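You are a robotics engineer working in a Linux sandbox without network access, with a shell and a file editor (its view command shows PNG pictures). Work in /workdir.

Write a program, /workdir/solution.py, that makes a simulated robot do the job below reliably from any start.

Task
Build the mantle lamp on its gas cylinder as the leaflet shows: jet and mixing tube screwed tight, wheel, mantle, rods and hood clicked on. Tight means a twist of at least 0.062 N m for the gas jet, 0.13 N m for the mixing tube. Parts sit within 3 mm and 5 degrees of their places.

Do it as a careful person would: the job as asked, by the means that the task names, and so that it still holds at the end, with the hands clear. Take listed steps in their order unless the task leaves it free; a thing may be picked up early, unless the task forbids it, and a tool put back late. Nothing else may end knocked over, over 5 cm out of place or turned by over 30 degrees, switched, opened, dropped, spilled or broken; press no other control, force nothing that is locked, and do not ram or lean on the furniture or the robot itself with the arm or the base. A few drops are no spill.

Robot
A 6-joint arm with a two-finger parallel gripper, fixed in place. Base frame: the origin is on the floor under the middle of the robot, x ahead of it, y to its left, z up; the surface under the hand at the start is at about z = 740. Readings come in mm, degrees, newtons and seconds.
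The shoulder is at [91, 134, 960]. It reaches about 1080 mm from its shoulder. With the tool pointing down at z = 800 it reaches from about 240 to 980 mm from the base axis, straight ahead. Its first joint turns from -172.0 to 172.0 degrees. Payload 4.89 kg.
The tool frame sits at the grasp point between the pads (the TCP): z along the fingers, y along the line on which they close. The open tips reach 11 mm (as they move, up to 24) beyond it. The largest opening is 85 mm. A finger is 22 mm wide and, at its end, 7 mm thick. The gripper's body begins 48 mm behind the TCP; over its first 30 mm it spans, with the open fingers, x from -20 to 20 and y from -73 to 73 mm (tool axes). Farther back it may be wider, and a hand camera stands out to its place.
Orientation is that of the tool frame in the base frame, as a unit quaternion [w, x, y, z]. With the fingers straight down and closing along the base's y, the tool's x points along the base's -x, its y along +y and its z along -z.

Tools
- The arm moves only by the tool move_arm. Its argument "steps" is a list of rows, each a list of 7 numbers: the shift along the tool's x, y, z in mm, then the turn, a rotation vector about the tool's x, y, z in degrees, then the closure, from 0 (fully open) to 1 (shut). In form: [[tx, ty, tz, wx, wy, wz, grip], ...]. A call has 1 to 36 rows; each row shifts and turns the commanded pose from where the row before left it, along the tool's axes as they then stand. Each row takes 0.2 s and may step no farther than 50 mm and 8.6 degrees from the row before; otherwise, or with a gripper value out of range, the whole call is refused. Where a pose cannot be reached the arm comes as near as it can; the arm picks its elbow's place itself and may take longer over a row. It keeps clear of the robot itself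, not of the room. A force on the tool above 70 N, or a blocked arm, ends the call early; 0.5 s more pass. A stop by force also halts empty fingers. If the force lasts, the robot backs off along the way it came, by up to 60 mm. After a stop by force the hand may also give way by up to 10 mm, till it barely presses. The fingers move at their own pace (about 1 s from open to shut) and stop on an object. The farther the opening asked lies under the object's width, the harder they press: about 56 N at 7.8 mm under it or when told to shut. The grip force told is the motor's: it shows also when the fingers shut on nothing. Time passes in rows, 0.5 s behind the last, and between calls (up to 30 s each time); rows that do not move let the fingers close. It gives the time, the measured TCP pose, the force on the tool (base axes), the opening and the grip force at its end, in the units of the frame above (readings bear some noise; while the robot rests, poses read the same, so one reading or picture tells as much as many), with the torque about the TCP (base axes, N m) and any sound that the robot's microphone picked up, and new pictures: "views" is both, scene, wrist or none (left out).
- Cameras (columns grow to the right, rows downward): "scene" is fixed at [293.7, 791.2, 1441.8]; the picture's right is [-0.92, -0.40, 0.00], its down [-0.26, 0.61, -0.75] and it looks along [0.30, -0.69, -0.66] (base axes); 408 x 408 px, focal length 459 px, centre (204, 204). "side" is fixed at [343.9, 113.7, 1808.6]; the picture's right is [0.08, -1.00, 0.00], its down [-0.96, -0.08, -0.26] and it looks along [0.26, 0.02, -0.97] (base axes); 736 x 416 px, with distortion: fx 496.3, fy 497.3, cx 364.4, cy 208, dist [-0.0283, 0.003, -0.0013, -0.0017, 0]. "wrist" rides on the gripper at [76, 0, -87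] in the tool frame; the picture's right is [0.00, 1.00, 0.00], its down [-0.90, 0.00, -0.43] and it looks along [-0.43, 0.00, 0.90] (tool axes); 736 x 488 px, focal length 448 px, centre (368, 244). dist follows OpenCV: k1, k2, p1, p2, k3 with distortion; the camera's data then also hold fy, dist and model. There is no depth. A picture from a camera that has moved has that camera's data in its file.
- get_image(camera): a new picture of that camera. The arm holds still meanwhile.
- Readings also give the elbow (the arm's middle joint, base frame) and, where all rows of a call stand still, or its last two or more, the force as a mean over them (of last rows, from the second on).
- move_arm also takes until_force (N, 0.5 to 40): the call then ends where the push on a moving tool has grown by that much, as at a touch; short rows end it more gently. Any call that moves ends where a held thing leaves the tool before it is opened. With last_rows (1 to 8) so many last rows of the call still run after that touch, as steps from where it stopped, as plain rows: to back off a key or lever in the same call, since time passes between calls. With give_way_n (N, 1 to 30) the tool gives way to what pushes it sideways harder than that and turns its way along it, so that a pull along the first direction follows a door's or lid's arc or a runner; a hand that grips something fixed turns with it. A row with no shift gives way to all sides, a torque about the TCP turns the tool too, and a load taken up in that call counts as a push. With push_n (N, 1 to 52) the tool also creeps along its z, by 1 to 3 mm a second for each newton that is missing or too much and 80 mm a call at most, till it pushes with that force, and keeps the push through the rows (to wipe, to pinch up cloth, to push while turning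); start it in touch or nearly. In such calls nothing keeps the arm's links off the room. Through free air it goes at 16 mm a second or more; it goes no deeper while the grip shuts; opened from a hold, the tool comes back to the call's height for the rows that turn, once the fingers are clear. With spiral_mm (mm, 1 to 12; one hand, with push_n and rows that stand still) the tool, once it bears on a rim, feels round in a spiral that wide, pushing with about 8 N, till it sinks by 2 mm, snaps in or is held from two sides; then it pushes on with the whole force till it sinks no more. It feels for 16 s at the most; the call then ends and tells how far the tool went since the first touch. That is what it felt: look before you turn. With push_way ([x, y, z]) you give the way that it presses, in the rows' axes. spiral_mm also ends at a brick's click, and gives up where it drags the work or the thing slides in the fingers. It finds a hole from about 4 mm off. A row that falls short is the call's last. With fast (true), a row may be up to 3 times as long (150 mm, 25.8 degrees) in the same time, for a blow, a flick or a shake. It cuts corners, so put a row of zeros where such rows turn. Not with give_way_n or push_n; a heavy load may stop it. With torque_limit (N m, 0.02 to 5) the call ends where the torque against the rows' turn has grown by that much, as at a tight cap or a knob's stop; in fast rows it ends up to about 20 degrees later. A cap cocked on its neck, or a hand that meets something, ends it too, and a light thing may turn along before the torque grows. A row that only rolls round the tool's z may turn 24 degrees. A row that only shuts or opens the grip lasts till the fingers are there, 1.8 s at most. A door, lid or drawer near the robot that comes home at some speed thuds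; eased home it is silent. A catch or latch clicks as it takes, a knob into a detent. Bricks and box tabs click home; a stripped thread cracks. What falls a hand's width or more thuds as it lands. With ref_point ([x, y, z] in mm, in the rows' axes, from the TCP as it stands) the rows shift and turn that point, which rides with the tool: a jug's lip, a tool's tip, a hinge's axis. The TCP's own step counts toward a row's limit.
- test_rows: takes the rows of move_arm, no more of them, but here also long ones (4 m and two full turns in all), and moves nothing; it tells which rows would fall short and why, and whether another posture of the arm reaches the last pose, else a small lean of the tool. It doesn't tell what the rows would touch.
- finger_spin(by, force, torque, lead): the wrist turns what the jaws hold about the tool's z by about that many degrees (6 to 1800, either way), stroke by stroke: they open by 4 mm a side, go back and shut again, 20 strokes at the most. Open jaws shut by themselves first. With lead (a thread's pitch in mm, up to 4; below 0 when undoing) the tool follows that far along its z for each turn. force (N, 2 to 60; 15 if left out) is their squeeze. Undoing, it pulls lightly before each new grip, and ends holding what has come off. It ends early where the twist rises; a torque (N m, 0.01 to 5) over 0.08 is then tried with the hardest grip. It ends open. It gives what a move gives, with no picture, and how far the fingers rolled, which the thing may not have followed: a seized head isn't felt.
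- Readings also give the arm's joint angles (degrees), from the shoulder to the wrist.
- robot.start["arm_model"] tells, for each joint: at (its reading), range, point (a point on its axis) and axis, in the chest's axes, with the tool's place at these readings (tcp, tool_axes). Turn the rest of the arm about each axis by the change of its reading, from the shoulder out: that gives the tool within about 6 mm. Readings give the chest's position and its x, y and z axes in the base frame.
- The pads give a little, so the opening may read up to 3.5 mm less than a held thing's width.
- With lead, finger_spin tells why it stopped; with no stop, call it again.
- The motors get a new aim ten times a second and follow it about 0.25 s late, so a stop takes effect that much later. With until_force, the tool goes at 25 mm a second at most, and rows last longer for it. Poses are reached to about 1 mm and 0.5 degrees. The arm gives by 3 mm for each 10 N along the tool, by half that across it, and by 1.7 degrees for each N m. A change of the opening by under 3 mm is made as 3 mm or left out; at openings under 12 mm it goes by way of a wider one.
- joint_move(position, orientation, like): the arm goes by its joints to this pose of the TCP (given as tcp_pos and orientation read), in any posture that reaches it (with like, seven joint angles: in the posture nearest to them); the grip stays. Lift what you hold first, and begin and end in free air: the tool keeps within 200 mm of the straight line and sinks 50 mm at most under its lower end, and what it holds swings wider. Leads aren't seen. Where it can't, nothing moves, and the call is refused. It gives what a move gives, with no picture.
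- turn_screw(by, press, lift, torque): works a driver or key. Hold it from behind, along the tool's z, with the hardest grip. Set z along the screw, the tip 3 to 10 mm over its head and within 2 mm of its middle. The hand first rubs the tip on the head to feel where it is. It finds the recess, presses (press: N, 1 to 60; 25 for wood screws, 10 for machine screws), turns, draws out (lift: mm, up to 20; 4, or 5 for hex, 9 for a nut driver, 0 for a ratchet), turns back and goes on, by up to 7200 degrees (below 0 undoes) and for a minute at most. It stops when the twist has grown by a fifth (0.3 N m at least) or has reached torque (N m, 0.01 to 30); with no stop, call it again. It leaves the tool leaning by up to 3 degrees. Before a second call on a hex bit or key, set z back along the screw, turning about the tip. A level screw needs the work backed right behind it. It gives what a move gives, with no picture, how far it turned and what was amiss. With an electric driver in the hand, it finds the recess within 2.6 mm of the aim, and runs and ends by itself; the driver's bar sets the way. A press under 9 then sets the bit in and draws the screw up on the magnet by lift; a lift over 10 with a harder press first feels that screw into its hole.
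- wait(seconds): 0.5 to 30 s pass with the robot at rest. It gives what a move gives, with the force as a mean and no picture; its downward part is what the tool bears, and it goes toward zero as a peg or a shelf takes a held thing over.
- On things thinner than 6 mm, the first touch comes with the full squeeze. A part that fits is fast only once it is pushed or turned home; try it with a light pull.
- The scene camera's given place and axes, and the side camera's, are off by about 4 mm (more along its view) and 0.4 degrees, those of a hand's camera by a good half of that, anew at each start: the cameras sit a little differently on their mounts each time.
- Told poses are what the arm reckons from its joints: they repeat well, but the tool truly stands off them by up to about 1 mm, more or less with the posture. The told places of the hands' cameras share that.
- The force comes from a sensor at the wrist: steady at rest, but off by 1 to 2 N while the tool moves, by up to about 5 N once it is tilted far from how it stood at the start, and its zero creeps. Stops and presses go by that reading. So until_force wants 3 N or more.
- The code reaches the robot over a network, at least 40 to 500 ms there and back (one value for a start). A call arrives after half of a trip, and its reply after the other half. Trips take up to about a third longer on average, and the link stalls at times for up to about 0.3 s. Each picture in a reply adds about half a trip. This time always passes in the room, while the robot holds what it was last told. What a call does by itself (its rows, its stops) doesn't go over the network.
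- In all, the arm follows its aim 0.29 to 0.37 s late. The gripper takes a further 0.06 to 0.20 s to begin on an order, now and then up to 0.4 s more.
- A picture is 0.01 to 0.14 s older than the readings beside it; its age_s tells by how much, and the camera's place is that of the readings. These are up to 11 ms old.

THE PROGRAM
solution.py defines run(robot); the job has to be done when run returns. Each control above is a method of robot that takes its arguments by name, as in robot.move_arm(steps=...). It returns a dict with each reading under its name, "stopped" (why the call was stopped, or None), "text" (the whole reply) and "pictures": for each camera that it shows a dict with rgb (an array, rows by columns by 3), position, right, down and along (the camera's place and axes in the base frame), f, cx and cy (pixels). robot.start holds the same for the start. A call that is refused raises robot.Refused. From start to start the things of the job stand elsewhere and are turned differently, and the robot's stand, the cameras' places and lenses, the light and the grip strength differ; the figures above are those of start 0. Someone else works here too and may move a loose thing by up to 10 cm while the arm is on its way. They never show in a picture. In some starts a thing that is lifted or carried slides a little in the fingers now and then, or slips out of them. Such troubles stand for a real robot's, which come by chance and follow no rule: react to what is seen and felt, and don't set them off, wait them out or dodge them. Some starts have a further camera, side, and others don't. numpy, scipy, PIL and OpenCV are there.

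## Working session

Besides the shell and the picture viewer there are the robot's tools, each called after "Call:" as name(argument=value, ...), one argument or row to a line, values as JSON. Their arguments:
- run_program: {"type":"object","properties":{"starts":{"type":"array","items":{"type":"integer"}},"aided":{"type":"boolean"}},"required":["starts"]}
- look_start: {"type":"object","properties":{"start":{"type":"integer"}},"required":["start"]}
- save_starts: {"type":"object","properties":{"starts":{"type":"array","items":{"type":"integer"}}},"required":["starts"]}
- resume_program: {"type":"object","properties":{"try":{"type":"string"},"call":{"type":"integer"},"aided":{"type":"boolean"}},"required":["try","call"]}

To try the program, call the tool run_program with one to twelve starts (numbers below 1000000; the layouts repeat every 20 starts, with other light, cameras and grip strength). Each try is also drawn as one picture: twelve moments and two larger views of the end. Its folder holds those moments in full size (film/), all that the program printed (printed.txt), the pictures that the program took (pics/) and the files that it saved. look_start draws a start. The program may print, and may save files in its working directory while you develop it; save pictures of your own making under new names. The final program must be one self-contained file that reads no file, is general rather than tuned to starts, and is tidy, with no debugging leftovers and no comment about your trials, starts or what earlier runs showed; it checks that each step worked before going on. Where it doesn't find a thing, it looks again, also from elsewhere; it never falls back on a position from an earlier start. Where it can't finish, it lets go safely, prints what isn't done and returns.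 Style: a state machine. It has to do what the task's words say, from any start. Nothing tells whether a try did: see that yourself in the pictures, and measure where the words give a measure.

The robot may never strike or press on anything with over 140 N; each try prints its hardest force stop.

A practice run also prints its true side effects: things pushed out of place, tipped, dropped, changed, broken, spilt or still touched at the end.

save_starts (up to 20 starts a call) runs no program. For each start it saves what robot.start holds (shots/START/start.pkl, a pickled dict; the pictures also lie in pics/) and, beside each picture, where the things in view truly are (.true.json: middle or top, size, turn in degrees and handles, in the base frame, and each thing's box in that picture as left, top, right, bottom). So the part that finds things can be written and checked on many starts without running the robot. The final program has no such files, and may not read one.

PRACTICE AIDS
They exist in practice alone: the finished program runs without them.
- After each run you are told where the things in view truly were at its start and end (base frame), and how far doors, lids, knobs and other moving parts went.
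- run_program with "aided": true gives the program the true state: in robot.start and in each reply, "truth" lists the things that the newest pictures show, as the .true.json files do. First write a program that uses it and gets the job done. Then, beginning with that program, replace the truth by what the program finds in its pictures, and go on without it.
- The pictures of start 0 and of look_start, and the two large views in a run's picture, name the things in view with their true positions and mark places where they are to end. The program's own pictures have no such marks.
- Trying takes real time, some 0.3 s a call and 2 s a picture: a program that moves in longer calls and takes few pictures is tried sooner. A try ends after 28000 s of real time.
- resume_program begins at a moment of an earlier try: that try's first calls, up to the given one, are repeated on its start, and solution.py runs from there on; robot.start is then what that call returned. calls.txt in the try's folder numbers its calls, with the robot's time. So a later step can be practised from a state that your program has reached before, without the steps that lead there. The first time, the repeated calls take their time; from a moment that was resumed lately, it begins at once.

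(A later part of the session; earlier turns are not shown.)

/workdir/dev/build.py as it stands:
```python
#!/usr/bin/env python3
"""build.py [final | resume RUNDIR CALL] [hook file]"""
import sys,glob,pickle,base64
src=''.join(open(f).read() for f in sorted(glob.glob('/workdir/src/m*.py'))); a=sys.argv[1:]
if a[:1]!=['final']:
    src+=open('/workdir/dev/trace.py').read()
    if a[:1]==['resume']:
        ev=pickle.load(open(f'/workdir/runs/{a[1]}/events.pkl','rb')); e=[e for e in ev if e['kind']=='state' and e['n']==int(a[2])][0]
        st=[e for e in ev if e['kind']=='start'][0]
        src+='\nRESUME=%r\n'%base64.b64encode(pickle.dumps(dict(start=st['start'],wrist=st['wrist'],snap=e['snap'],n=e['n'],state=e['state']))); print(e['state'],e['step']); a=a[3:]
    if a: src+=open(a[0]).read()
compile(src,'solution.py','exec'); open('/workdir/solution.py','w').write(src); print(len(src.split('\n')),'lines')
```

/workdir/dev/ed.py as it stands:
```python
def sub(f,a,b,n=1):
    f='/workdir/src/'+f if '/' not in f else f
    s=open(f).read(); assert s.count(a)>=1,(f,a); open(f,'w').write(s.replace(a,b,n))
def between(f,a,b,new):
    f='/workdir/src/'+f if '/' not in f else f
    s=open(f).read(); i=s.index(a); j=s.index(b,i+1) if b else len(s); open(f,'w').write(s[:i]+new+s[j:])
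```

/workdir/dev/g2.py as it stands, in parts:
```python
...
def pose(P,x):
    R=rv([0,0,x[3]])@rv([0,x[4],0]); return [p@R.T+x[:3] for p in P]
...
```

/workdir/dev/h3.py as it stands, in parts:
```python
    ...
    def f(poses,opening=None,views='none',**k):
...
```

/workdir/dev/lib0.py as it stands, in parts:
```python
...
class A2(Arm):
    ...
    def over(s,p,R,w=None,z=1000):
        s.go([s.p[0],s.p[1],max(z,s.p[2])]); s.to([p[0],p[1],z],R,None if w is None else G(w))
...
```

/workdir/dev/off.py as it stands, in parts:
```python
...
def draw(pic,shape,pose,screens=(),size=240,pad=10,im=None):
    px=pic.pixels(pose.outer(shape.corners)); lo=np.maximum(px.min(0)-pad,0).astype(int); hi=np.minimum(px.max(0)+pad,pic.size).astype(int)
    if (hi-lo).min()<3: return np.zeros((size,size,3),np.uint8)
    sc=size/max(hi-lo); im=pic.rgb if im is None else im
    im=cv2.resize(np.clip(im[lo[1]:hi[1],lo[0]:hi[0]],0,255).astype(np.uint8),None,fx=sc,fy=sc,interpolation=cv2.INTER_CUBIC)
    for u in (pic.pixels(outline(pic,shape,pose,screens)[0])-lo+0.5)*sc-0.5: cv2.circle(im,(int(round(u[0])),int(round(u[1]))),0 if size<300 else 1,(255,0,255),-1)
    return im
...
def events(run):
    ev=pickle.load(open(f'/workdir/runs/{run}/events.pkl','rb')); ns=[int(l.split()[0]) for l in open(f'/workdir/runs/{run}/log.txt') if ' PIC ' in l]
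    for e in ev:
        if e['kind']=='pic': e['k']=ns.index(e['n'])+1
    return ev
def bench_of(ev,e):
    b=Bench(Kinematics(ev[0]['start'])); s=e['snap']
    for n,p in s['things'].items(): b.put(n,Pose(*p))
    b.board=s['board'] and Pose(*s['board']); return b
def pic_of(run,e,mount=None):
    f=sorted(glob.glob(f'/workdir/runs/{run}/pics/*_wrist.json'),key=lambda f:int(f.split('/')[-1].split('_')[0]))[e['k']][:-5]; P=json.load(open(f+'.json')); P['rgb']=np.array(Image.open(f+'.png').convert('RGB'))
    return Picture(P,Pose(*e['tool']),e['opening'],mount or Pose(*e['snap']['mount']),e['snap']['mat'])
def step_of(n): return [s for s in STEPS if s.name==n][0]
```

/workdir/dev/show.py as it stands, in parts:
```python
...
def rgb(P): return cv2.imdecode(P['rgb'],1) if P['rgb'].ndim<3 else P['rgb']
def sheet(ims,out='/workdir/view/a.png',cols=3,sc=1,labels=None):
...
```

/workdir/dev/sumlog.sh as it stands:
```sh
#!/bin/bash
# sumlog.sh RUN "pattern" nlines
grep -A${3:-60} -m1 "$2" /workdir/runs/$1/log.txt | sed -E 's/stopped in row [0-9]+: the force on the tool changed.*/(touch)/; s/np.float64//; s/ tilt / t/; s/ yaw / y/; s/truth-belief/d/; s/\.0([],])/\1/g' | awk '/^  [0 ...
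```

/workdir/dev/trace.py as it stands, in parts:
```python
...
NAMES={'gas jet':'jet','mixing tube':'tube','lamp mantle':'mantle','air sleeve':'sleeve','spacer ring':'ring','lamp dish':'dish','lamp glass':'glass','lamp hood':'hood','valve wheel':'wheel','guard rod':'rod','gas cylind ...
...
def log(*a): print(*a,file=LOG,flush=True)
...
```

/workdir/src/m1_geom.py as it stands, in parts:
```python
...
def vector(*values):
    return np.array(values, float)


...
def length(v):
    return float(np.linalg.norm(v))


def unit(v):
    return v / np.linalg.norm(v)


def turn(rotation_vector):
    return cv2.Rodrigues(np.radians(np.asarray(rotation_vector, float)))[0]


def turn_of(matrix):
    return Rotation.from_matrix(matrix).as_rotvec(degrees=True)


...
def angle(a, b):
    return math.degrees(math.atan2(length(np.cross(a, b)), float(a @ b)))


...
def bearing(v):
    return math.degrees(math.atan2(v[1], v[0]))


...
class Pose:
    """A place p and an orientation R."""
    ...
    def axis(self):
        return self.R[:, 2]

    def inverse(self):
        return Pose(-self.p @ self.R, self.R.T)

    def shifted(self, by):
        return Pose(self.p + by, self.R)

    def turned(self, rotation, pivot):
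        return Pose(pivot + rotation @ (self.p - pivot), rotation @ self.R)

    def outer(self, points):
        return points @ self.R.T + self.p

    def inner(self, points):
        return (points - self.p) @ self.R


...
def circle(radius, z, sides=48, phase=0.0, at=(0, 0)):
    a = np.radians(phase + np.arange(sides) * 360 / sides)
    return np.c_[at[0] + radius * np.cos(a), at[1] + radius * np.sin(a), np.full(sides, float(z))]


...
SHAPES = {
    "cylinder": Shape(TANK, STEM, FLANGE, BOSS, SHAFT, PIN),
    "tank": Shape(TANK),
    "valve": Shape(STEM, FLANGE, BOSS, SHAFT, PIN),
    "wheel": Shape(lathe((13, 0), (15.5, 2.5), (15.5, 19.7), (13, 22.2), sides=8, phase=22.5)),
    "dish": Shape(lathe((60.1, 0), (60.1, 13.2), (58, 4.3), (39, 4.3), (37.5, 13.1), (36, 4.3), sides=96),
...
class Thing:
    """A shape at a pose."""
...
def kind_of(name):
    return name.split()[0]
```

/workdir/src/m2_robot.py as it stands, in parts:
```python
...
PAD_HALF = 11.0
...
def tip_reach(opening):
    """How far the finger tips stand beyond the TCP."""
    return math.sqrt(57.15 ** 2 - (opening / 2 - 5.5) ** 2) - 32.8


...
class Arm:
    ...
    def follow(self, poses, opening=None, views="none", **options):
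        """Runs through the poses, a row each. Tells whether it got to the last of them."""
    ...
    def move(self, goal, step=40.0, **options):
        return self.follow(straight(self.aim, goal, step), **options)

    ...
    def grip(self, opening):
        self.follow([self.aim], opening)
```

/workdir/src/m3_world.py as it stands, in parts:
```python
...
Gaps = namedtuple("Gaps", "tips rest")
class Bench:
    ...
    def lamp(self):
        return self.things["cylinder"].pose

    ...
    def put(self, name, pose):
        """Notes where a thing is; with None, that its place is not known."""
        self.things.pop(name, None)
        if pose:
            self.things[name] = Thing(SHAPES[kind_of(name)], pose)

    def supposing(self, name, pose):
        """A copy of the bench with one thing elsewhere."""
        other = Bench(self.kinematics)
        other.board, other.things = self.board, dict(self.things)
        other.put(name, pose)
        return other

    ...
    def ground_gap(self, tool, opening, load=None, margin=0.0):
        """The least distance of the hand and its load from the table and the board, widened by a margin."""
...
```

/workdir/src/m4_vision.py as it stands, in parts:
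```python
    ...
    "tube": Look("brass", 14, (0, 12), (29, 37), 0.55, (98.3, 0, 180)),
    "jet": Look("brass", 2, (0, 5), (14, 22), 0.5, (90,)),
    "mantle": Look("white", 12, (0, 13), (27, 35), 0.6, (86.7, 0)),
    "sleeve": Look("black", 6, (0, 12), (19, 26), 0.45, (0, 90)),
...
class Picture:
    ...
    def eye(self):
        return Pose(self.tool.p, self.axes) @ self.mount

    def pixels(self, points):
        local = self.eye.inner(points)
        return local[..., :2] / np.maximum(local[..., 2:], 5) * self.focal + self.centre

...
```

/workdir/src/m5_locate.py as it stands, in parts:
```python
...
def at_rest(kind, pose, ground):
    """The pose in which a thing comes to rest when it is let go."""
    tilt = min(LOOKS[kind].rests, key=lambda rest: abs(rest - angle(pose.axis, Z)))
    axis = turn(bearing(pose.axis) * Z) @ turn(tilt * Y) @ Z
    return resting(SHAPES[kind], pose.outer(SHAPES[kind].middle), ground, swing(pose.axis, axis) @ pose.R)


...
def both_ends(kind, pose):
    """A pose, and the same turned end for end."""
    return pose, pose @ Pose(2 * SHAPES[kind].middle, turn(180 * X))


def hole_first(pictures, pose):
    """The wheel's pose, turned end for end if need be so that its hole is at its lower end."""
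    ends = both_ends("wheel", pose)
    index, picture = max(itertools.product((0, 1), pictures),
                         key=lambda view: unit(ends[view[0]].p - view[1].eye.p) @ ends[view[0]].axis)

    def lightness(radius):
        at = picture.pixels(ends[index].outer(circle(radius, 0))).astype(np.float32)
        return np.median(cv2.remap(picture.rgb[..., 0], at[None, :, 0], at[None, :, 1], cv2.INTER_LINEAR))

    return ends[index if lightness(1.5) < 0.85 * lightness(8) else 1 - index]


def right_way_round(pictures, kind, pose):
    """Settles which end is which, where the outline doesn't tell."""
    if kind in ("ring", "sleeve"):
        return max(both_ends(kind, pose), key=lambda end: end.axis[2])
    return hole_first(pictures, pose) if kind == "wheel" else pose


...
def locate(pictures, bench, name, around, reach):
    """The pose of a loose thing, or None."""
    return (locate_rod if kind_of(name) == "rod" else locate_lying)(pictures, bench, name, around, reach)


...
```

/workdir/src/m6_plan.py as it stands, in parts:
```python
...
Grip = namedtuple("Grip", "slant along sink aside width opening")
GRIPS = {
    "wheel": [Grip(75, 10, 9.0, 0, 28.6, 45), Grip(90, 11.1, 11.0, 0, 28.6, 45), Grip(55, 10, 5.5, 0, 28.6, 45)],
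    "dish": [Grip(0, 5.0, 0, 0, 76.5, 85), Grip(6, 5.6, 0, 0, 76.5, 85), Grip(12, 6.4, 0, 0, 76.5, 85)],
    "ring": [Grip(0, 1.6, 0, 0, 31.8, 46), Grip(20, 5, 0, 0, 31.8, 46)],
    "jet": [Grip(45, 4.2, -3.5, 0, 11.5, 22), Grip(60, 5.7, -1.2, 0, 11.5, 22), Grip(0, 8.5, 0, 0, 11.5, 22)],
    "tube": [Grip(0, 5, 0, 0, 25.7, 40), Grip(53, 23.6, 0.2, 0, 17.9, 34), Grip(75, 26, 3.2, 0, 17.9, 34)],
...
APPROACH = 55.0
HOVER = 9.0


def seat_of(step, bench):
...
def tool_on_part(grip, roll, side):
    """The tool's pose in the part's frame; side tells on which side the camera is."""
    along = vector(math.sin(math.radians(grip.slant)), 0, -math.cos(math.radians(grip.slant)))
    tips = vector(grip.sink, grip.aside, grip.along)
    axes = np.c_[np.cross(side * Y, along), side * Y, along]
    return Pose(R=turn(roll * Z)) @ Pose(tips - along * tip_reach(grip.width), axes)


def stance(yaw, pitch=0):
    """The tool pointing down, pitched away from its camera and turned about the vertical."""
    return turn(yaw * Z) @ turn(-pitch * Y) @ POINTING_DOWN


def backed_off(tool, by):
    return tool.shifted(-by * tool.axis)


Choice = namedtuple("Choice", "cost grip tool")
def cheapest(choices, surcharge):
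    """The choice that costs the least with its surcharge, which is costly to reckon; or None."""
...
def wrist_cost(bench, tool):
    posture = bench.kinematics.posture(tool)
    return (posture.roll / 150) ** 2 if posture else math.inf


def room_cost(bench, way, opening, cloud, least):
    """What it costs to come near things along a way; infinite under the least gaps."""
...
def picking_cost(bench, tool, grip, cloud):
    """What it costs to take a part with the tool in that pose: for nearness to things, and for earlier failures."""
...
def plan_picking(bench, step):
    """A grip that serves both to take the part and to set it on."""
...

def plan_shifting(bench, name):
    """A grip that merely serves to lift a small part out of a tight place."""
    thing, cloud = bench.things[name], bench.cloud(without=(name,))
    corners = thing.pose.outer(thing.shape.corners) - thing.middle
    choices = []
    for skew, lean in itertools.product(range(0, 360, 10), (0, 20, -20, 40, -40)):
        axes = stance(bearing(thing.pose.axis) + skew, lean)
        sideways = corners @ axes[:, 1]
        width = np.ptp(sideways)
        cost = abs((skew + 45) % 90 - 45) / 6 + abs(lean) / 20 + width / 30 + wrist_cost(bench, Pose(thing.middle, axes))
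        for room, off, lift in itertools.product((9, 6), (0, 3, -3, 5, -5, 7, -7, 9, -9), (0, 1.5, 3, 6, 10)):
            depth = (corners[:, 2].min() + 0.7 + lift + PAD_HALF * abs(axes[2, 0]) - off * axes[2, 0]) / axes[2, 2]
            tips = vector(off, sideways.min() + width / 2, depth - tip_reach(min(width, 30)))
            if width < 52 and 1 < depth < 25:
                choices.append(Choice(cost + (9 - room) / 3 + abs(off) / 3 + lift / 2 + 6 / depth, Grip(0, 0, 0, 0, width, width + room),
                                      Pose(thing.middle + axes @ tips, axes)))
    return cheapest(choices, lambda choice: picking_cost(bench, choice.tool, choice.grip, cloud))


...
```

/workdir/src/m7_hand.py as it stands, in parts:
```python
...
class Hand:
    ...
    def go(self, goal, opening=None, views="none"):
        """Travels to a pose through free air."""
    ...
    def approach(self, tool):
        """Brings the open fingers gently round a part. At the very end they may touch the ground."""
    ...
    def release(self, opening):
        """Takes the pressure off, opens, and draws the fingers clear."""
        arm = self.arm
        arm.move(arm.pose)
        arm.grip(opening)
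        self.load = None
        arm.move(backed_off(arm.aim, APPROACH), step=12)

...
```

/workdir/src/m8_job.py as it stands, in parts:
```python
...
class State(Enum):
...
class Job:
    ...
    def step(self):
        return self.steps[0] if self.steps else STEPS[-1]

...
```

```bash
cd /workdir/dev && cat show.py | head -30; cat > v21.py <<'E'
from off import *
ims=[]
for run,ns in (('027_start32',(32,33,71,72,127,128)),('027_start40',(32,33,128,129,169,170)),('026_start20',(15,16,17,18,19,20))):
    ev=events(run); es=[e for e in ev if e['kind']=='pic' and e['n'] in ns and e['state']=='FIND_PART']
    for a,c in zip(es[::2],es[1::2]):
        b=bench_of(ev,a); pics=[pic_of(run,e) for e in (a,c)]; f=locate(pics,b,'wheel',b.things['wheel'].middle,125); msg=''
        for p in pics:
            ims.append(draw(p,SHAPES['wheel'],f,size=200))
            for end in both_ends('wheel',f):
                face=unit(end.p-p.eye.p)@end.axis
                def L(r):
                    at=p.pixels(end.outer(circle(r,0))).astype(np.float32); return np.median(cv2.remap(p.rgb[...,0],at[None,:,0],at[None,:,1],cv2.INTER_LINEAR))
                if face>0.1: msg+=f' | face {face:.2f} '+' '.join(f'{L(r):.0f}' for r in (0.5,1.5,2.5,5,8))
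        print(run,a['n'],f.axis,msg)
sheet(ims,6)
E
python v21.py
```

```text
import pickle,cv2,numpy as np,sys,glob
from PIL import Image
def data(s):
    d=pickle.load(open(sorted(glob.glob(f'/workdir/runs/*_start{s}/data.pkl'))[-1],'rb'))
    L=np.array(d['L'] if 'L' in d else d['truth']['gas cylinder']['centre'],float); d['L']=np.array([round(L[0],-1),round(L[1],-1),751.]); return d
def rgb(P): return cv2.imdecode(P['rgb'],1) if P['rgb'].ndim<3 else P['rgb']
def sheet(ims,out='/workdir/view/a.png',cols=3,sc=1,labels=None):
    ims=[cv2.resize(np.ascontiguousarray(i),None,fx=sc,fy=sc,interpolation=cv2.INTER_AREA if sc<1 else cv2.INTER_CUBIC) for i in ims]
    h=max(i.shape[0] for i in ims); w=max(i.shape[1] for i in ims)
    W=np.zeros((h*((len(ims)+cols-1)//cols),w*cols,3),np.uint8)
    for k,i in enumerate(ims):
        if i.ndim==2: i=np.dstack([i]*3)
        if labels: cv2.putText(i,str(labels[k]),(2,11),0,0.4,(255,255,0),1)
        W[h*(k//cols):h*(k//cols)+i.shape[0],w*(k%cols):w*(k%cols)+i.shape[1]]=i
    Image.fromarray(W).save(out)
027_start32 32 [-0.78 -0.63 -0.  ]  | face 0.39 145 144 151 140 143 | face 0.18 74 74 75 74 75
027_start32 71 [-0.78 -0.63 -0.  ]  | face 0.38 160 153 157 139 142 | face 0.17 68 69 69 69 68
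027_start32 127 [0.77 0.64 0.  ]  | face 0.40 82 81 81 82 82 | face 0.28 103 105 106 100 105
027_start40 32 [-0.76 -0.65 -0.  ]  | face 0.37 161 158 167 161 156 | face 0.16 66 67 68 68 68
027_start40 128 [-0.65  0.76 -0.  ]  | face 0.19 69 72 76 102 110 | face 0.34 84 88 91 94 100
027_start40 169 [ 0.65 -0.76  0.  ]  | face 0.40 76 76 78 83 91 | face 0.27 78 79 79 78 78
026_start20 16 [-1. -0. -0.]  | face 0.27 130 129 128 129 128 | face 0.28 149 149 148 149 149Traceback (most recent call last):
    format = EXTENSION[ext]
             ~~~~~~~~~^^^^^
KeyError: ''

The above exception was the direct cause of the following exception:

Traceback (most recent call last):
  File "/workdir/dev/v21.py", line 15, in <module>
    sheet(ims,6)
    ~~~~~^^^^^^^
  File "/workdir/dev/show.py", line 15, in sheet
    Image.fromarray(W).save(out)
    ~~~~~~~~~~~~~~~~~~~~~~~^^^^^
ValueError: unknown file extension: 
```

```bash
cd /workdir/dev && sed -i 's/sheet(ims,6)/sheet(ims,cols=6)/' v21.py && python v21.py >/dev/null
```

```text
(no output)
```

View /workdir/view/a.png

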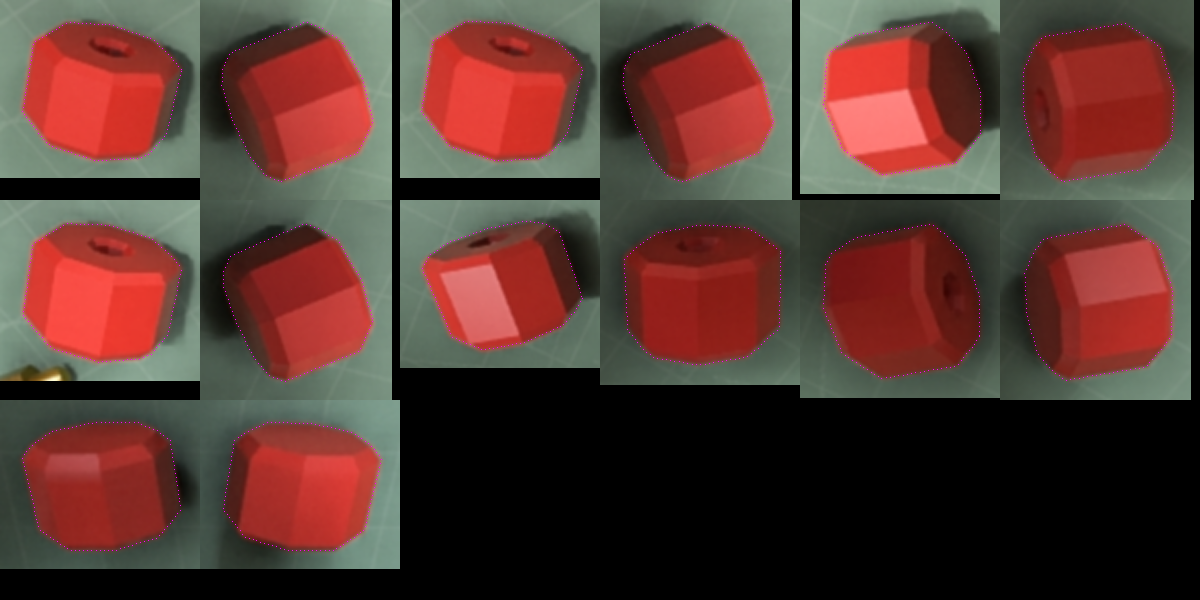

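```bash
cd /workdir/dev && cat > v22.py <<'E'
from off import *
out=[]
for d in sorted(glob.glob('/workdir/runs/02[4-7]_*')):
    run=d.split('/')[-1]; ev=events(run)
    for i,e in enumerate(ev):
        if e['kind']=='state' and e['step']=='wheel' and e['state'] in('PICK','SHIFT_PART'):
            es=[x for x in ev[i-2:i] if x['kind']=='pic']; f=Pose(*e['snap']['things']['wheel']); msg=[]
            for x in es:
                p=pic_of(run,x)
                for k,end in enumerate(both_ends('wheel',f)):
                    face=unit(end.p-p.eye.p)@end.axis
                    at=p.pixels(end.outer(np.concatenate([circle(r,0,16) for r in (1,2.5,4,5.5)]))).astype(np.float32); v=cv2.remap(p.rgb[...,0],at[None,:,0],at[None,:,1],cv2.INTER_LINEAR)
                    if face>0.1: msg.append((round(float(face),2),k,round(float(v.std()/v.mean()),3)))
            out.append((run[1:3]+run[9:],*max(msg)))
print('believed hole end',sorted((o[3],o[1],o[0]) for o in out if o[2]==0)[:12])
print('believed blank end',sorted((o[3],o[1],o[0]) for o in out if o[2]==1)[-16:], sum(o[2] for o in out), 'least face',min(o[1] for o in out))
E
python v22.py
```

```text
believed hole end [(0.12, 0.4, '2740'), (0.17, 0.44, '2721'), (0.298, 0.46, '259'), (0.303, 0.38, '2515'), (0.49, 0.86, '2749'), (0.51, 0.86, '2749'), (0.634, 0.86, '2749'), (0.639, 0.86, '2749'), (0.668, 0.86, '2749'), (0.686, 0.86, '2749'), (0.687, 0.86, '2749'), (0.697, 0.86, '2749')]
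believed blank end [(0.048, 0.27, '2629'), (0.048, 0.82, '256'), (0.049, 0.27, '257'), (0.049, 0.28, '2418'), (0.049, 0.28, '2731'), (0.05, 0.27, '2731'), (0.053, 0.28, '2638'), (0.059, 0.27, '2411'), (0.091, 0.82, '2745'), (0.102, 0.34, '2740'), (0.144, 0.37, '2740'), (0.146, 0.37, '2740'), (0.173, 0.38, '2732'), (0.174, 0.39, '2732'), (0.225, 0.44, '2721'), (0.241, 0.46, '252')] 70 least face 0.15
```

```bash
cd /workdir/dev && cat > v22.py <<'E'
from off import *
out=[]
for d in sorted(glob.glob('/workdir/runs/02[4-7]_*')):
    run=d.split('/')[-1]; ev=events(run)
    for i,e in enumerate(ev):
        if e['kind']=='state' and e['step']=='wheel' and e['state'] in('PICK','SHIFT_PART'):
            es=[x for x in ev[i-2:i] if x['kind']=='pic']; f=Pose(*e['snap']['things']['wheel']); msg=[]
            for x in es:
                p=pic_of(run,x)
                for k,end in enumerate(both_ends('wheel',f)):
                    face=unit(end.p-p.eye.p)@end.axis
                    disc=np.concatenate([circle(r,0,16) for r in (1,2.5,4,5.5)])
                    at=p.pixels(end.outer(disc)).astype(np.float32); v=np.log(cv2.remap(p.rgb[...,0],at[None,:,0],at[None,:,1],cv2.INTER_LINEAR)[0]+4)
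                    A=disc+Z; r1=(v-A@np.linalg.lstsq(A,v,rcond=None)[0]).std()
                    if face>0.1: msg.append((round(float(face),2),k,round(float(r1),3)))
            out.append((run[1:3]+run[9:],*max(msg)))
print('believed hole end',sorted((o[3],o[1],o[0]) for o in out if o[2]==0)[:6])
print('believed blank end',sorted((o[3],o[1],o[0]) for o in out if o[2]==1)[-16:], sum(o[2] for o in out), 'least face',sorted(o[1] for o in out)[:8])
E
python v22.py
```

```text
believed hole end [(0.091, 0.4, '2740'), (0.137, 0.44, '2721'), (0.259, 0.38, '2515'), (0.264, 0.46, '259'), (0.47, 0.86, '2749'), (0.489, 0.86, '2749')]
believed blank end [(0.015, 0.28, '2638'), (0.015, 0.82, '256'), (0.016, 0.28, '2739'), (0.017, 0.16, '2736'), (0.017, 0.26, '2734'), (0.018, 0.28, '2627'), (0.019, 0.28, '2417'), (0.023, 0.28, '2419'), (0.026, 0.82, '2745'), (0.077, 0.34, '2740'), (0.117, 0.37, '2740'), (0.12, 0.37, '2740'), (0.143, 0.38, '2732'), (0.144, 0.39, '2732'), (0.177, 0.44, '2721'), (0.191, 0.46, '252')] 70 least face [0.15, 0.16, 0.25, 0.26, 0.26, 0.26, 0.26, 0.26]
```

```bash
cd /workdir && grep -B22 -A3 -m1 "does not click" runs/027_start36/log.txt | cut -c1-150; for s in 34 36; do grep -B7 -A3 "TROUBLE the part slipped" runs/027_start$s/log.txt | tail -11 | cut -c1-150; done
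```

```text
  272 t808 move4  p[567.2 -15.4 780.1] F[ 0.8 -0.1 -0.6] w42.5  
  273 t809 move4  p[566.6 -14.7 781.1] F[ 0.6  0.1 -0.6] w42.5  
  274 t811 move4  p[568.2 -14.9 780.3] F[ 0.5 -0.1 -0.6] w42.5  
  275 t812 move1  p[568.2 -15.  780.2] F[ 0.6  0.3 -0.7] w24.1  
  276 t814 move4  p[567.4 -14.5 820.4] F[ 0.5 -0.3 -0.6] w24.1  
SET_ON mantle (call 276) 
  277 t819 move20  p[700.6 258.3 957.1] F[-1.6  0.1 -0.2] w24.1 PIC 
    truth [694.0, 266.0, 968.0] tilt 65 yaw -7.0 truth-belief [ 5.  -3.8  2.9]
  278 t820 move4  p[701.7 258.3 957.3] F[-1.6 -0.4  0. ] w24.1  
  279 t822 move4  p[701.3 257.5 957.1] F[-2.   0.1 -0.7] w24.1  
  280 t824 move4  p[701.4 257.7 957.7] F[-1.4 -0.4 -0.2] w24.1  
  281 t827 move11 {'until_force': 4} p[701.  257.7 937.9] F[-1.6  0.   1.2] w24.1  STOP stopped in row 11: the force on the tool changed by as much as
    after lower h=-2.4
  282 t828 move1  p[701.  257.6 937.6] F[-2.2 -0.3  5. ] w24.1  
  283 t829 move1  p[701.  257.5 937.4] F[-2.7 -0.1 10.6] w24.1  
  284 t830 move1  p[701.  257.5 937. ] F[-3.1  0.3 16.7] w24.1  
  285 t830 move1  p[701.1 257.5 936.9] F[-3.1  0.8 19.7] w24.1  
  286 t832 move1  p[701.  257.4 936.8] F[-2.1 -0.6 24.9] w24.1  
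  287 t832 move1  p[701.  257.3 936.7] F[-2.5  0.1 30.3] w24.1  
  288 t833 move1  p[701.6 257.1 935.5] F[ 1.8  0.1 30.3] w24.1  
  289 t834 move1  p[702.7 256.3 932.7] F[ 0.  -1.4 30.2] w24.1  
    after press h=-7.5
TROUBLE the part does not click
PUT_BACK mantle (call 289) 
  290 t836 move5  p[701.9 257.6 945.6] F[ 2.6 -2.7 -2.7] w24.1  
  291 t841 move21  p[566.1 -12.7 812.5] F[ 0.7 -0.7 -0.6] w24.1  
  361 t1068 move11 {'until_force': 6} p[ 741.9 -206.   799.4] F[0.1 0.4 0.7] w36.4  
  362 t1070 move4  p[ 741.5 -205.   799.4] F[-0.6  0.1  0.3] w36.4  
  363 t1072 move4  p[ 742.6 -205.4  799.5] F[-0.5  0.6  0.4] w36.4  
  364 t1073 move4  p[ 741.8 -206.1  799.8] F[-0.1  0.4  0.3] w36.4  
  365 t1075 move1  p[ 741.8 -206.   799.7] F[-0.3  0.7  0.6] w19.6  
  366 t1076 move4  p[ 741.7 -206.   839.8] F[-0.2  0.4  0.2] w0.0  STOP stopped in row 4: the held thing left the tool; the commanded pose is now the 
  367 t1079 move6  p[ 741.7 -206.   839.9] F[-0.1  0.5  0. ] w0.0  
TROUBLE the part slipped out of the fingers
FIND_PART hood (call 367) 
  368 t1081 move8  p[ 737.1 -106.3  909.8] F[-0.2  0.3  0.2] w85.2 PIC 
    truth [742.0, -206.0, 771.0] tilt 0 yaw -131.0 truth-belief [ 0.3 -0.2  0.3]
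  463 t1192 move7  p[708.2 -87.3 855. ] F[-0.3 -0.2  0. ] w36.0 PIC 
    truth [709.0, -87.0, 771.0] tilt 0 yaw -102.0 truth-belief [ 0.9  0.8 -0.1]
  464 t1195 move12 {'until_force': 6} p[708.7 -87.5 799.9] F[ 0.  -0.5  0.4] w36.0  
  465 t1196 move4  p[708.3 -87.8 799.9] F[-0.6 -0.6  0.4] w36.0  
  466 t1198 move1  p[708.3 -87.8 799.9] F[-0.7 -0.5  0.1] w20.2  
  467 t1200 move4  p[708.1 -87.5 840.2] F[-0.2 -0.8  0.6] w0.0  STOP stopped in row 4: the held thing left the tool; the commanded pose is now the mea
  468 t1201 move6  p[708.1 -87.5 840.1] F[-0.5 -0.5  0.4] w0.0  
TROUBLE the part slipped out of the fingers
FIND_PART hood (call 468) 
  469 t1205 move14  p[619.6 -41.4 909.9] F[-0.2 -0.2  0.3] w85.3 PIC 
    truth [708.0, -86.0, 771.0] tilt 0 yaw -102.0 truth-belief [-0.3  1.8 -0.2]
```

```bash
cd /workdir && W=150 dev/sumlog.sh 027_start36 "INJECTED DROP mantle" 110 | head -40
```

```text
    INJECTED DROP mantle [584.1 -11.6 870.5]
TROUBLE the part slipped out of the fingers
FIND_PART mantle (call 250) 
    truth [576, -4, 772] t150 y138.0 d [-4.8 -0.2  7.9]
SHIFT_PART mantle (call 252) 
    truth [576, -4, 772] t150 y138.0 d [ 0.1  0.4 -0. ]
  258 t774 move1  p[575.1  -3.9 775.8] F[-0.7 -0.5  0.8] w27.4  
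  264 t787 move17 {'until_force': 3} p[554.7 -10.5 775.8] F[-0.3 -0.2  0.8] w27.4  STOP (touch)
  265 t788 move1  p[554.7 -10.5 775.8] F[-0.3 -0.5  0.4] w27.4  
  266 t789 move1  p[554.8 -10.5 775.8] F[-0.3 -0.5  0.2] w40.7  
FIND_PART mantle (call 267) 
    truth [556, -11, 771] t149 y138.0 d [ 1.1  0.1 -1.1]
PICK mantle (call 269) (60, array([-0.8,  0.4, -0.4]), (2.0))
    truth [556, -11, 771] t149 y138.0 d [-4.   0.6  6.3]
  275 t812 move1  p[568.2 -15.  780.2] F[ 0.6  0.3 -0.7] w24.1  
SET_ON mantle (call 276) 
    truth [694, 266, 968] t65 y-7.0 d [ 5.  -3.8  2.9]
  281 t827 move11 {'until_force': 4} p[701.  257.7 937.9] F[-1.6  0.   1.2] w24.1  STOP (touch)
    after lower h=-2.4
  282 t828 move1  p[701.  257.6 937.6] F[-2.2 -0.3  5. ] w24.1  
  283 t829 move1  p[701.  257.5 937.4] F[-2.7 -0.1 10.6] w24.1  
  284 t830 move1  p[701.  257.5 937. ] F[-3.1  0.3 16.7] w24.1  
  285 t830 move1  p[701.1 257.5 936.9] F[-3.1  0.8 19.7] w24.1  
  286 t832 move1  p[701.  257.4 936.8] F[-2.1 -0.6 24.9] w24.1  
  287 t832 move1  p[701.  257.3 936.7] F[-2.5  0.1 30.3] w24.1  
  288 t833 move1  p[701.6 257.1 935.5] F[ 1.8  0.1 30.3] w24.1  
  289 t834 move1  p[702.7 256.3 932.7] F[ 0.  -1.4 30.2] w24.1  
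    after press h=-7.5
TROUBLE the part does not click
PUT_BACK mantle (call 289) 
  295 t849 move17 {'until_force': 3} p[568.7 -14.9 779. ] F[ 0.8 -0.3  0.5] w24.1  STOP (touch)
  296 t850 move1  p[568.7 -14.9 779. ] F[ 0.4 -0.4 -0.3] w24.1  
  297 t852 move1  p[568.7 -14.9 779. ] F[ 0.4  0.2 -0.2] w46.4  
FIND_PART mantle (call 298) 
    truth [575, -18, 765] t87 y52.0 d [14.2 -7.3  1.8]
PICK mantle (call 300) (60, array([-0.8,  0.4, -0.4]), (2.0))
    truth [575, -18, 765] t87 y52.0 d [ 1.1  0.3 -0.1]
  305 t873 move1  p[581.6 -21.9 780.7] F[ 0.8  0.2 -0.2] w24.5  
SET_ON mantle (call 306) 
    truth [688, 271, 965] t3 y-31.0 d [-1.3  1.4 -0.6]
```

```bash
cd /workdir && cp -r src dev/src_bak3 && python - <<'E'
import sys; sys.path.insert(0,'dev')
from ed import *
sub('m4_vision.py','(14, 22), 0.5, (90,))','(14, 22), 0.5, (90, 180))')
sub('m4_vision.py','0.6, (86.7, 0))','0.6, (86.7, 0, 150, 180))')
between('m5_locate.py','def hole_first','def right_way_round','''def hole_first(pictures, pose):
    """The wheel's pose, turned end for end if need be so that its hole is at its lower end.

    The end without the hole is evenly shaded.
    """
    ends = both_ends("wheel", pose)
    index, picture = max(itertools.product((0, 1), pictures),
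                         key=lambda view: unit(ends[view[0]].p - view[1].eye.p) @ ends[view[0]].axis)
    disc = np.concatenate([circle(radius, 0, 16) for radius in (1, 2.5, 4, 5.5)])
    at = picture.pixels(ends[index].outer(disc)).astype(np.float32)
    shade = np.log(cv2.remap(picture.rgb[..., 0], at[None, :, 0], at[None, :, 1], cv2.INTER_LINEAR)[0] + 4)
    even = (disc + Z) @ np.linalg.lstsq(disc + Z, shade, rcond=None)[0]
    return ends[index if np.std(shade - even) > 0.045 else 1 - index]


''')
between('m6_plan.py','def plan_shifting',None,'''def is_overturned(kind, pose):
    """Whether a part rests so that each grip for its seat would have to come from too low."""
    return min(abs(angle(pose.axis, Z) - grip.slant) for grip in GRIPS[kind]) > 62


def tipping(kind, pose, axes):
    """The rotation, about the line on which the fingers close, that lets an overturned part topple."""
    return turn(TIPPING * is_overturned(kind, pose) * axes[:, 1])


def plan_shifting(bench, name):
    """A grip that merely serves to lift a small part out of a tight place, or to tip it over."""
    kind, thing, cloud = kind_of(name), bench.things[name], bench.cloud(without=(name,))
    overturned = is_overturned(kind, thing.pose)
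    corners = thing.pose.outer(thing.shape.corners) - thing.middle
    choices = []
    for skew, lean in itertools.product(range(0, 360, 10), (20, 10, 40) if overturned else (0, 20, -20, 40, -40)):
        axes = stance(bearing(thing.pose.axis) + skew, lean)
        tipped = thing.pose.turned(tipping(kind, thing.pose, axes), thing.middle)
        if overturned and is_overturned(kind, at_rest(kind, tipped, bench.level)):
            continue
        sideways = corners @ axes[:, 1]
        width = np.ptp(sideways)
        cost = abs((skew + 45) % 90 - 45) / 6 + abs(lean - 20 * overturned) / 20 + width / 30
        cost += wrist_cost(bench, Pose(thing.middle, axes))
        for room, off, lift in itertools.product((9, 6), (0, 3, -3, 5, -5, 7, -7, 9, -9), (0, 1.5, 3, 6, 10)):
            depth = (corners[:, 2].min() + 0.7 + lift + PAD_HALF * abs(axes[2, 0]) - off * axes[2, 0]) / axes[2, 2]
            tips = vector(off, sideways.min() + width / 2, depth - tip_reach(min(width, 30)))
            if width < 52 and 1 < depth < 25:
                choices.append(Choice(cost + (9 - room) / 3 + abs(off) / 3 + lift / 2 + 6 / depth,
                                      Grip(0, 0, 0, 0, width, width + room), Pose(thing.middle + axes @ tips, axes)))
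    return cheapest(choices, lambda choice: picking_cost(bench, choice.tool, choice.grip, cloud))


def plan_laying_aside(bench, step, choice):
    """The tool's pose that lays a part, taken by that choice, on a free place where it can be picked."""
    kind, thing, cloud = kind_of(step.name), bench.things[step.name], bench.cloud(without=(step.name,))
    load = Thing(thing.shape, choice.tool.inverse() @ thing.pose)
    origin = bench.board.p
    aloft = choice.tool.turned(tipping(kind, thing.pose, choice.tool.R), thing.middle)
    aloft = aloft.shifted(origin + 100 * Z - thing.middle)
    touching = aloft.shifted(-Z * bench.ground_gap(aloft, choice.grip.width, load))
    choices = []
    for x, y in itertools.product(range(-120, 121, 40), range(-320, 321, 40)):
        place = bench.board.outer(vector(x, y, 0))
        room = np.linalg.norm(cloud[::3, :2] - place[:2], axis=1).min() - thing.radius
        cost = 0.08 * length(place - thing.middle) + 0.1 * abs(length(place[:2]) - 620) - min(room, 80)
        for yaw in (0, 90, -90, 180) if room > 15 else ():
            tool = touching.turned(turn(yaw * Z), origin).shifted(place - origin)
            choices.append(Choice((cost + abs(yaw) / 30) / 10 + wrist_cost(bench, tool), choice.grip, tool))

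    def surcharge(aside):
        way = [backed_off(aside.tool, by) for by in np.linspace(0, APPROACH, 4)]
        cost = room_cost(bench, way, aside.grip.opening, cloud, Gaps(5, 8))
        if cost == math.inf:
            return cost
        picking = plan_picking(bench.supposing(step.name, at_rest(kind, aside.tool @ load.pose, bench.level)), step)
        return cost + (max(0, picking.cost - 4) if picking else 12)

    return cheapest(sorted(choices, key=lambda aside: aside.cost)[:30], surcharge)


''')
sub('m6_plan.py','HOVER = 9.0\n','HOVER = 9.0\nTIPPING = 65.0\n')
E
cd dev; cat > v23.py <<'E'
from off import *
for run,ns in (('027_start21',(156,157)),('027_start21',(164,165)),('027_start49',(29,30)),('027_start45',(193,194)),('027_start36',(251,252)),('027_start36',(268,269)),('027_start32',(32,33)),('027_start40',(128,129))):
    ev=events(run); es=[e for e in ev if e['kind']=='pic' and e['n'] in ns]; b=bench_of(ev,es[0]); name=es[0]['step']; step=step_of(name); kind=kind_of(name)
    tr=[t for t in es[0]['truth'] if t['name']==kind][0]
    pics=[pic_of(run,e) for e in es]; t=time.time(); f=locate(pics,b,name,b.things[name].middle,125)
    if not f: print(run,'none'); continue
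    b.put(name,f); msg=f"{run} {name} tilt {angle(f.axis,Z):.0f}/{tr['tilt']} err {b.things[name].middle-tr['centre']} axis {f.axis}"
    if not plan_picking(b,step):
        sh=plan_shifting(b,name); a=sh and plan_laying_aside(b,step,sh)
        if a:
            q=a.tool@sh.tool.inverse()@f; pk=plan_picking(b.supposing(name,at_rest(kind,q,b.level)),step)
            msg+=f" lean {angle(sh.tool.axis,-Z):.0f}->{angle(a.tool.axis,-Z):.0f} tilt {angle(q.axis,Z):.0f} low {q.outer(SHAPES[kind].corners)[:,2].min()-b.level:.1f} then {pk and pk.grip.slant}"
        else: msg+=f' NO {bool(sh)}'
    print(msg,round(time.time()-t,1))
E
python v23.py
```

```text
027_start21 jet tilt 180/180 err [ 0.   -0.29  0.23] axis [ 0.  0. -1.] lean 20->45 tilt 115 low 12.2 then 45 3.1
027_start21 jet tilt 180/180 err [ 0.29 -0.54  0.44] axis [ 0.  0. -1.] lean 20->45 tilt 115 low 12.2 then 45 3.1
027_start49 wheel tilt 180/180 err [ 0.06 -0.06  0.11] axis [ 0.  0. -1.] lean 20->45 tilt 115 low 0.2 then 90 0.8
027_start45 mantle tilt 180/180 err [-0.32 -0.52 -0.62] axis [ 0. -0. -1.] lean 20->45 tilt 115 low 4.2 then 60 1.0
027_start36 mantle tilt 150/150 err [-0.15 -0.43  0.09] axis [-0.22  0.45 -0.87] lean 20->45 tilt 85 low 5.5 then 60 1.0
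027_start36 mantle tilt 150/149 err [-0.81 -0.53  0.52] axis [-0.26  0.43 -0.87] lean 20->45 tilt 85 low 5.5 then 60 0.8
027_start32 wheel tilt 90/90 err [-0.08  0.05 -0.11] axis [0.78 0.63 0.  ] lean 0->0 tilt 90 low 1.2 then 75 1.0
027_start40 wheel tilt 90/90 err [ 0.49 -0.61  0.49] axis [ 0.65 -0.76  0.  ] 0.4
```

```bash
cd /workdir/dev && cat > t2.py <<'E'
from off import *
run='027_start21'; ev=events(run); es=[e for e in ev if e['kind']=='pic' and e['n'] in (156,157)]; b=bench_of(ev,es[0]); pics=[pic_of(run,e) for e in es]
f=locate(pics,b,'jet',b.things['jet'].middle,125); b.put('jet',f); sh=plan_shifting(b,'jet'); print(sh.cost,sh.grip,sh.tool.inner(b.things['jet'].middle),tip_reach(11),b.ground_gap(sh.tool,sh.grip.width),sh.tool.R)
a=plan_laying_aside(b,step_of('jet'),sh); print(b.ground_gap(a.tool,sh.grip.width),a.tool.p,a.tool.R,b.level,b.board.p)
E
python t2.py
```

```text
5.375721065066551 Grip(slant=0, along=0, sink=0, aside=0, width=np.float64(10.553830478622046), opening=np.float64(19.553830478622046)) [ 9.   -0.   15.45] 24.35 1.1555350859361324 [[-0.81  0.51  0.29]
 [ 0.48  0.86 -0.17]
 [-0.34  0.   -0.94]]
1.234745639067114e-10 [719.89  21.38 776.02] [[-0.61  0.51 -0.61]
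 [ 0.36  0.86  0.36]
 [ 0.71 -0.   -0.71]] 751.0197594057537 [785.02 270.19 751.02]
```

```bash
cd /workdir && python - <<'E'
import sys; sys.path.insert(0,'dev')
from ed import *
sub('m6_plan.py','''        cost = abs((skew + 45) % 90 - 45) / 6 + abs(lean - 20 * overturned) / 20 + width / 30
        cost += wrist_cost(bench, Pose(thing.middle, axes))
''','''        askew = abs((skew + 45) % 90 - 45) * length(thing.pose.axis[:2])
        cost = askew / 6 + abs(lean - 20 * overturned) / 20 + width / 30 + wrist_cost(bench, Pose(thing.middle, axes))
''')
E
cd dev; python v23.py | head -3; cd ..; for s in 21 49 45; do grep -n "^FIND_PART\|^SHIFT" runs/027_start$s/log.txt | awk -F: '{print $2}' | grep -A2 -m1 -E "call (155|26|192)\)" | head -1; done
```

```text
027_start21 jet tilt 180/180 err [ 0.   -0.29  0.23] axis [ 0.  0. -1.] lean 10->55 tilt 115 low 5.1 then 45 2.9
027_start21 jet tilt 180/180 err [ 0.29 -0.54  0.44] axis [ 0.  0. -1.] lean 20->45 tilt 115 low 3.7 then 45 2.5
027_start49 wheel tilt 180/180 err [ 0.06 -0.06  0.11] axis [ 0.  0. -1.] lean 20->45 tilt 115 low 1.0 then 90 0.7
FIND_PART jet (call 155) 
FIND_PART wheel (call 26) 
FIND_PART mantle (call 192) 
```

```bash
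cd /workdir && cat > dev/h4.py <<'E'
def HOOK(job):
    R=pickle.loads(base64.b64decode(RESUME)); n0=job.next_step
    def ns():
        n0(); job.steps=job.steps or []; return State.DONE
    job.next_step=ns; job.run(State[R['state']])
E
python dev/build.py resume 027_start21 155 dev/h4.py; tail -3 runs/027_start21/calls.txt | cut -c1-100; sed -n 150,157p runs/027_start21/calls.txt | cut -c1-80
```

```text
FIND_PART jet
1930 lines
306 957.2 s move_arm
307 959.2 s move_arm
308 962.1 s move_arm
150 413.9 s move_arm
151 415.6 s move_arm
152 417.4 s move_arm
153 418.9 s move_arm
154 420.7 s move_arm
155 422.9 s move_arm
156 426.1 s move_arm
157 430.2 s move_arm
```

Call:
resume_program(
  try="027_start21",
  call=155,
  aided=true,
)

```text
start 21: the program ran to its end; ended at 629 s after 40 calls; force stops 0; side effects: none; picture: runs/028_start21/film.png
truly, at the start (base frame, mm): lamp dish middle [807.0, 441.0, 758.0], turned -180.0 degrees; spacer ring middle [724.0, 293.0, 756.0], turned -16.0 degrees; air sleeve middle [651.0, 121.0, 757.0], turned 68.0 degrees; lamp glass middle [819.0, 125.0, 799.0], turned -179.0 degrees; valve wheel middle [689.0, 380.0, 765.0], turned -90.0 degrees; gas jet middle [745.0, 145.0, 756.0], turned -105.0 degrees; mixing tube middle [700.0, 220.0, 773.0], turned -90.0 degrees; lamp mantle middle [721.0, -73.0, 765.0], turned -50.0 degrees; guard rod middle [715.0, 570.0, 799.0], turned -90.0 degrees; guard rod middle [715.0, 530.0, 799.0], turned -90.0 degrees; guard rod middle [715.0, 490.0, 799.0], turned -90.0 degrees; guard rod middle [715.0, 450.0, 799.0], turned -90.0 degrees; lamp hood middle [855.0, -35.0, 771.0], turned -90.0 degrees
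truly, at the end (base frame, mm): lamp dish middle [840.0, 271.0, 880.0], turned 90.0 degrees; spacer ring middle [840.0, 270.0, 885.0], turned 51.0 degrees; air sleeve middle [651.0, 121.0, 757.0], turned 68.0 degrees; lamp glass middle [819.0, 125.0, 799.0], turned -179.0 degrees; valve wheel middle [759.0, 270.0, 861.0], turned -90.0 degrees; gas jet middle [840.0, 270.0, 903.0], turned 30.0 degrees; mixing tube middle [700.0, 220.0, 773.0], turned -90.0 degrees; lamp mantle middle [721.0, -73.0, 765.0], turned -50.0 degrees; guard rod middle [715.0, 570.0, 799.0], turned -90.0 degrees; guard rod middle [715.0, 530.0, 799.0], turned -90.0 degrees; guard rod middle [715.0, 490.0, 799.0], turned -90.0 degrees; guard rod middle [715.0, 450.0, 799.0], turned -90.0 degrees; lamp hood middle [855.0, -35.0, 771.0], turned -90.0 degrees; gas cylinder middle [839.0, 270.0, 826.0], turned -90.0 degrees; mantle lamp board middle [785.0, 270.0, 758.0], turned -90.0 degrees; mantle lamp leaflet middle [1115.0, 167.0, 873.0], turned -89.0 degrees
t 628.6 calls 195 left 9
```

```bash
cd /workdir && W=130 dev/sumlog.sh 028_start21 "FIND_PART" 60 | head -24; python dev/build.py resume 027_start49 26 dev/h4.py
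```

```text
FIND_PART jet (call 155) 
    truth [728, 146, 761] t180 y-65.0 d [-16.8   1.1   5.1]
SHIFT_PART jet (call 157) 
    truth [728, 146, 761] t180 y-65.0 d [-0.2  0.5 -0. ]
  160 t444 move1  p[725.  144.8 778.1] F[-0.8 -0.6  0. ] w11.2  
  164 t458 move17 {'until_force': 3} p[702.4  44.1 773.7] F[-0.8  1.2 -1.1] w11.2  STOP (touch)
  165 t459 move1  p[702.4  44.1 773.7] F[-0.9  1.1 -1.3] w11.2  
  166 t461 move1  p[702.4  44.1 773.7] F[-0.9  1.  -1.4] w24.8  
FIND_PART jet (call 167) 
    truth [707, 34, 756] t90 y10.0 d [ 2.   3.9 -7.5]
PICK jet (call 169) (45, array([-0.1,  0.7,  0.7]), (3.5))
    truth [707, 34, 756] t90 y10.0 d [-0.2 -0.2 -0.3]
  176 t490 move1  p[709.2  22.6 777. ] F[ 0.2 -2.   1.1] w11.6  
SET_ON jet (call 177) 
    truth [840, 270, 920] t1 y30.0 d [ 0.4 -0.2  0.4]
  179 t501 move11 {'until_force': 4} p[819.  270.2 917.4] F[ 0.1 -0.7  0.2] w11.6  STOP (touch)
    after lower h=2.3
  180 t502 move1  p[819.  270.2 917.4] F[ 0.  -1.1  0.1] w11.6  
  181 t504 move1  p[819.  270.2 917.5] F[ 0.  -0.9  0.5] w22.4  
CHECK jet (call 182) 
    truth [840, 270, 906] t0 y30.0 d [ 0.2 -0.3  0. ]
    check 0.69 [ 0.  -0.1 -0.2] 2.2
TIGHTEN jet (call 184) 
  190 t573 fing0 {'by': 720, 'force': 15, 'torque': 0.11, 'lead': 1.0} p[839.8 270.4 928.2] F[-0.4 -0.3  0. ] w18.5   fingers roll
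FIND_PART wheel
1930 lines
```

Call:
resume_program(
  try="027_start49",
  call=26,
  aided=true,
)

```text
start 49: the program ran to its end; ended at 178 s after 30 calls; force stops 0; side effects: none; picture: runs/029_start49/film.png
truly, at the start (base frame, mm): lamp dish middle [812.0, 413.0, 758.0], turned -77.0 degrees; spacer ring middle [645.0, 160.0, 756.0], turned -90.0 degrees; air sleeve middle [574.0, 36.0, 757.0], turned 32.0 degrees; lamp glass middle [807.0, -67.0, 799.0], turned 0.0 degrees; valve wheel middle [639.0, 230.0, 765.0], turned -90.0 degrees; gas jet middle [554.0, -91.0, 745.0], turned 115.0 degrees; mixing tube middle [644.0, 54.0, 763.0], turned -72.0 degrees; lamp mantle middle [594.0, -173.0, 765.0], turned -4.0 degrees; guard rod middle [665.0, 420.0, 799.0], turned -90.0 degrees; guard rod middle [665.0, 380.0, 799.0], turned -90.0 degrees; guard rod middle [665.0, 340.0, 799.0], turned -90.0 degrees; guard rod middle [665.0, 300.0, 799.0], turned -90.0 degrees; lamp hood middle [826.0, -221.0, 771.0], turned 95.0 degrees; gas cylinder middle [789.0, 120.0, 826.0], turned -90.0 degrees; mantle lamp board middle [735.0, 120.0, 758.0], turned -90.0 degrees
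truly, at the end (base frame, mm): lamp dish middle [812.0, 413.0, 758.0], turned -77.0 degrees; spacer ring middle [645.0, 160.0, 756.0], turned -90.0 degrees; air sleeve middle [574.0, 36.0, 757.0], turned 32.0 degrees; lamp glass middle [807.0, -67.0, 799.0], turned 0.0 degrees; valve wheel middle [709.0, 121.0, 861.0], turned -90.0 degrees; gas jet middle [554.0, -91.0, 745.0], turned 115.0 degrees; mixing tube middle [644.0, 54.0, 763.0], turned -72.0 degrees; lamp mantle middle [594.0, -173.0, 765.0], turned -4.0 degrees; guard rod middle [665.0, 420.0, 799.0], turned -90.0 degrees; guard rod middle [665.0, 380.0, 799.0], turned -90.0 degrees; guard rod middle [665.0, 340.0, 799.0], turned -90.0 degrees; guard rod middle [665.0, 300.0, 799.0], turned -90.0 degrees; lamp hood middle [826.0, -221.0, 771.0], turned 95.0 degrees; gas cylinder middle [789.0, 120.0, 826.0], turned -90.0 degrees; mantle lamp board middle [735.0, 120.0, 758.0], turned -90.0 degrees; mantle lamp leaflet middle [1098.0, 6.0, 873.0], turned -69.0 degrees
t 177.7 calls 56 left 12
```

```bash
cd /workdir && cat > dev/h5.py <<'E'
def HOOK(job):
    R=pickle.loads(base64.b64decode(RESUME)); n0=job.next_step; a,hand,b=job.arm,job.hand,job.bench
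    def ns():
        step=job.step
        if step.torque:
            tool=Pose(b.things[step.name].pose.p,b.lamp.R)@tool_on_part(step.turning,0,1)
            hand.go(backed_off(tool,APPROACH),step.turning.opening); hand.approach(tool); a.grip(0); a.move(a.pose); a.follow([a.aim]*3); m0=a.moment.copy(); p0=a.pose; out=[]
            for k in range(14):
                a.follow([a.aim@Pose(R=turn(1.5*Z))]+[a.aim@Pose(R=turn(1.5*Z))]*2,views='wrist'); tr=[t for t in a.reply['truth'] if NAMES.get(t['name'])==step.name]
                m=(a.moment-m0)@a.pose.axis; out.append(f"{turn_of(p0.R.T@a.pose.R)[2]:.1f}:{m:.3f}:{tr[0]['yaw'] if tr else ''}")
                if abs(m)>step.torque*1.6: break
            print(step.name,' '.join(out)); hand.release(step.turning.opening)
        r=n0()
        return State.DONE if step.name=='tube' else r
    job.next_step=ns; job.run(State[R['state']])
E
grep "^TIGHTEN\|^FIND_PART jet" runs/026_start26/log.txt
```

```text
FIND_PART jet (call 67) 
TIGHTEN jet (call 85) 
TIGHTEN tube (call 115) 
```

```bash
cd /workdir && python dev/build.py resume 026_start26 85 dev/h5.py
```

```text
TIGHTEN jet
1940 lines
```

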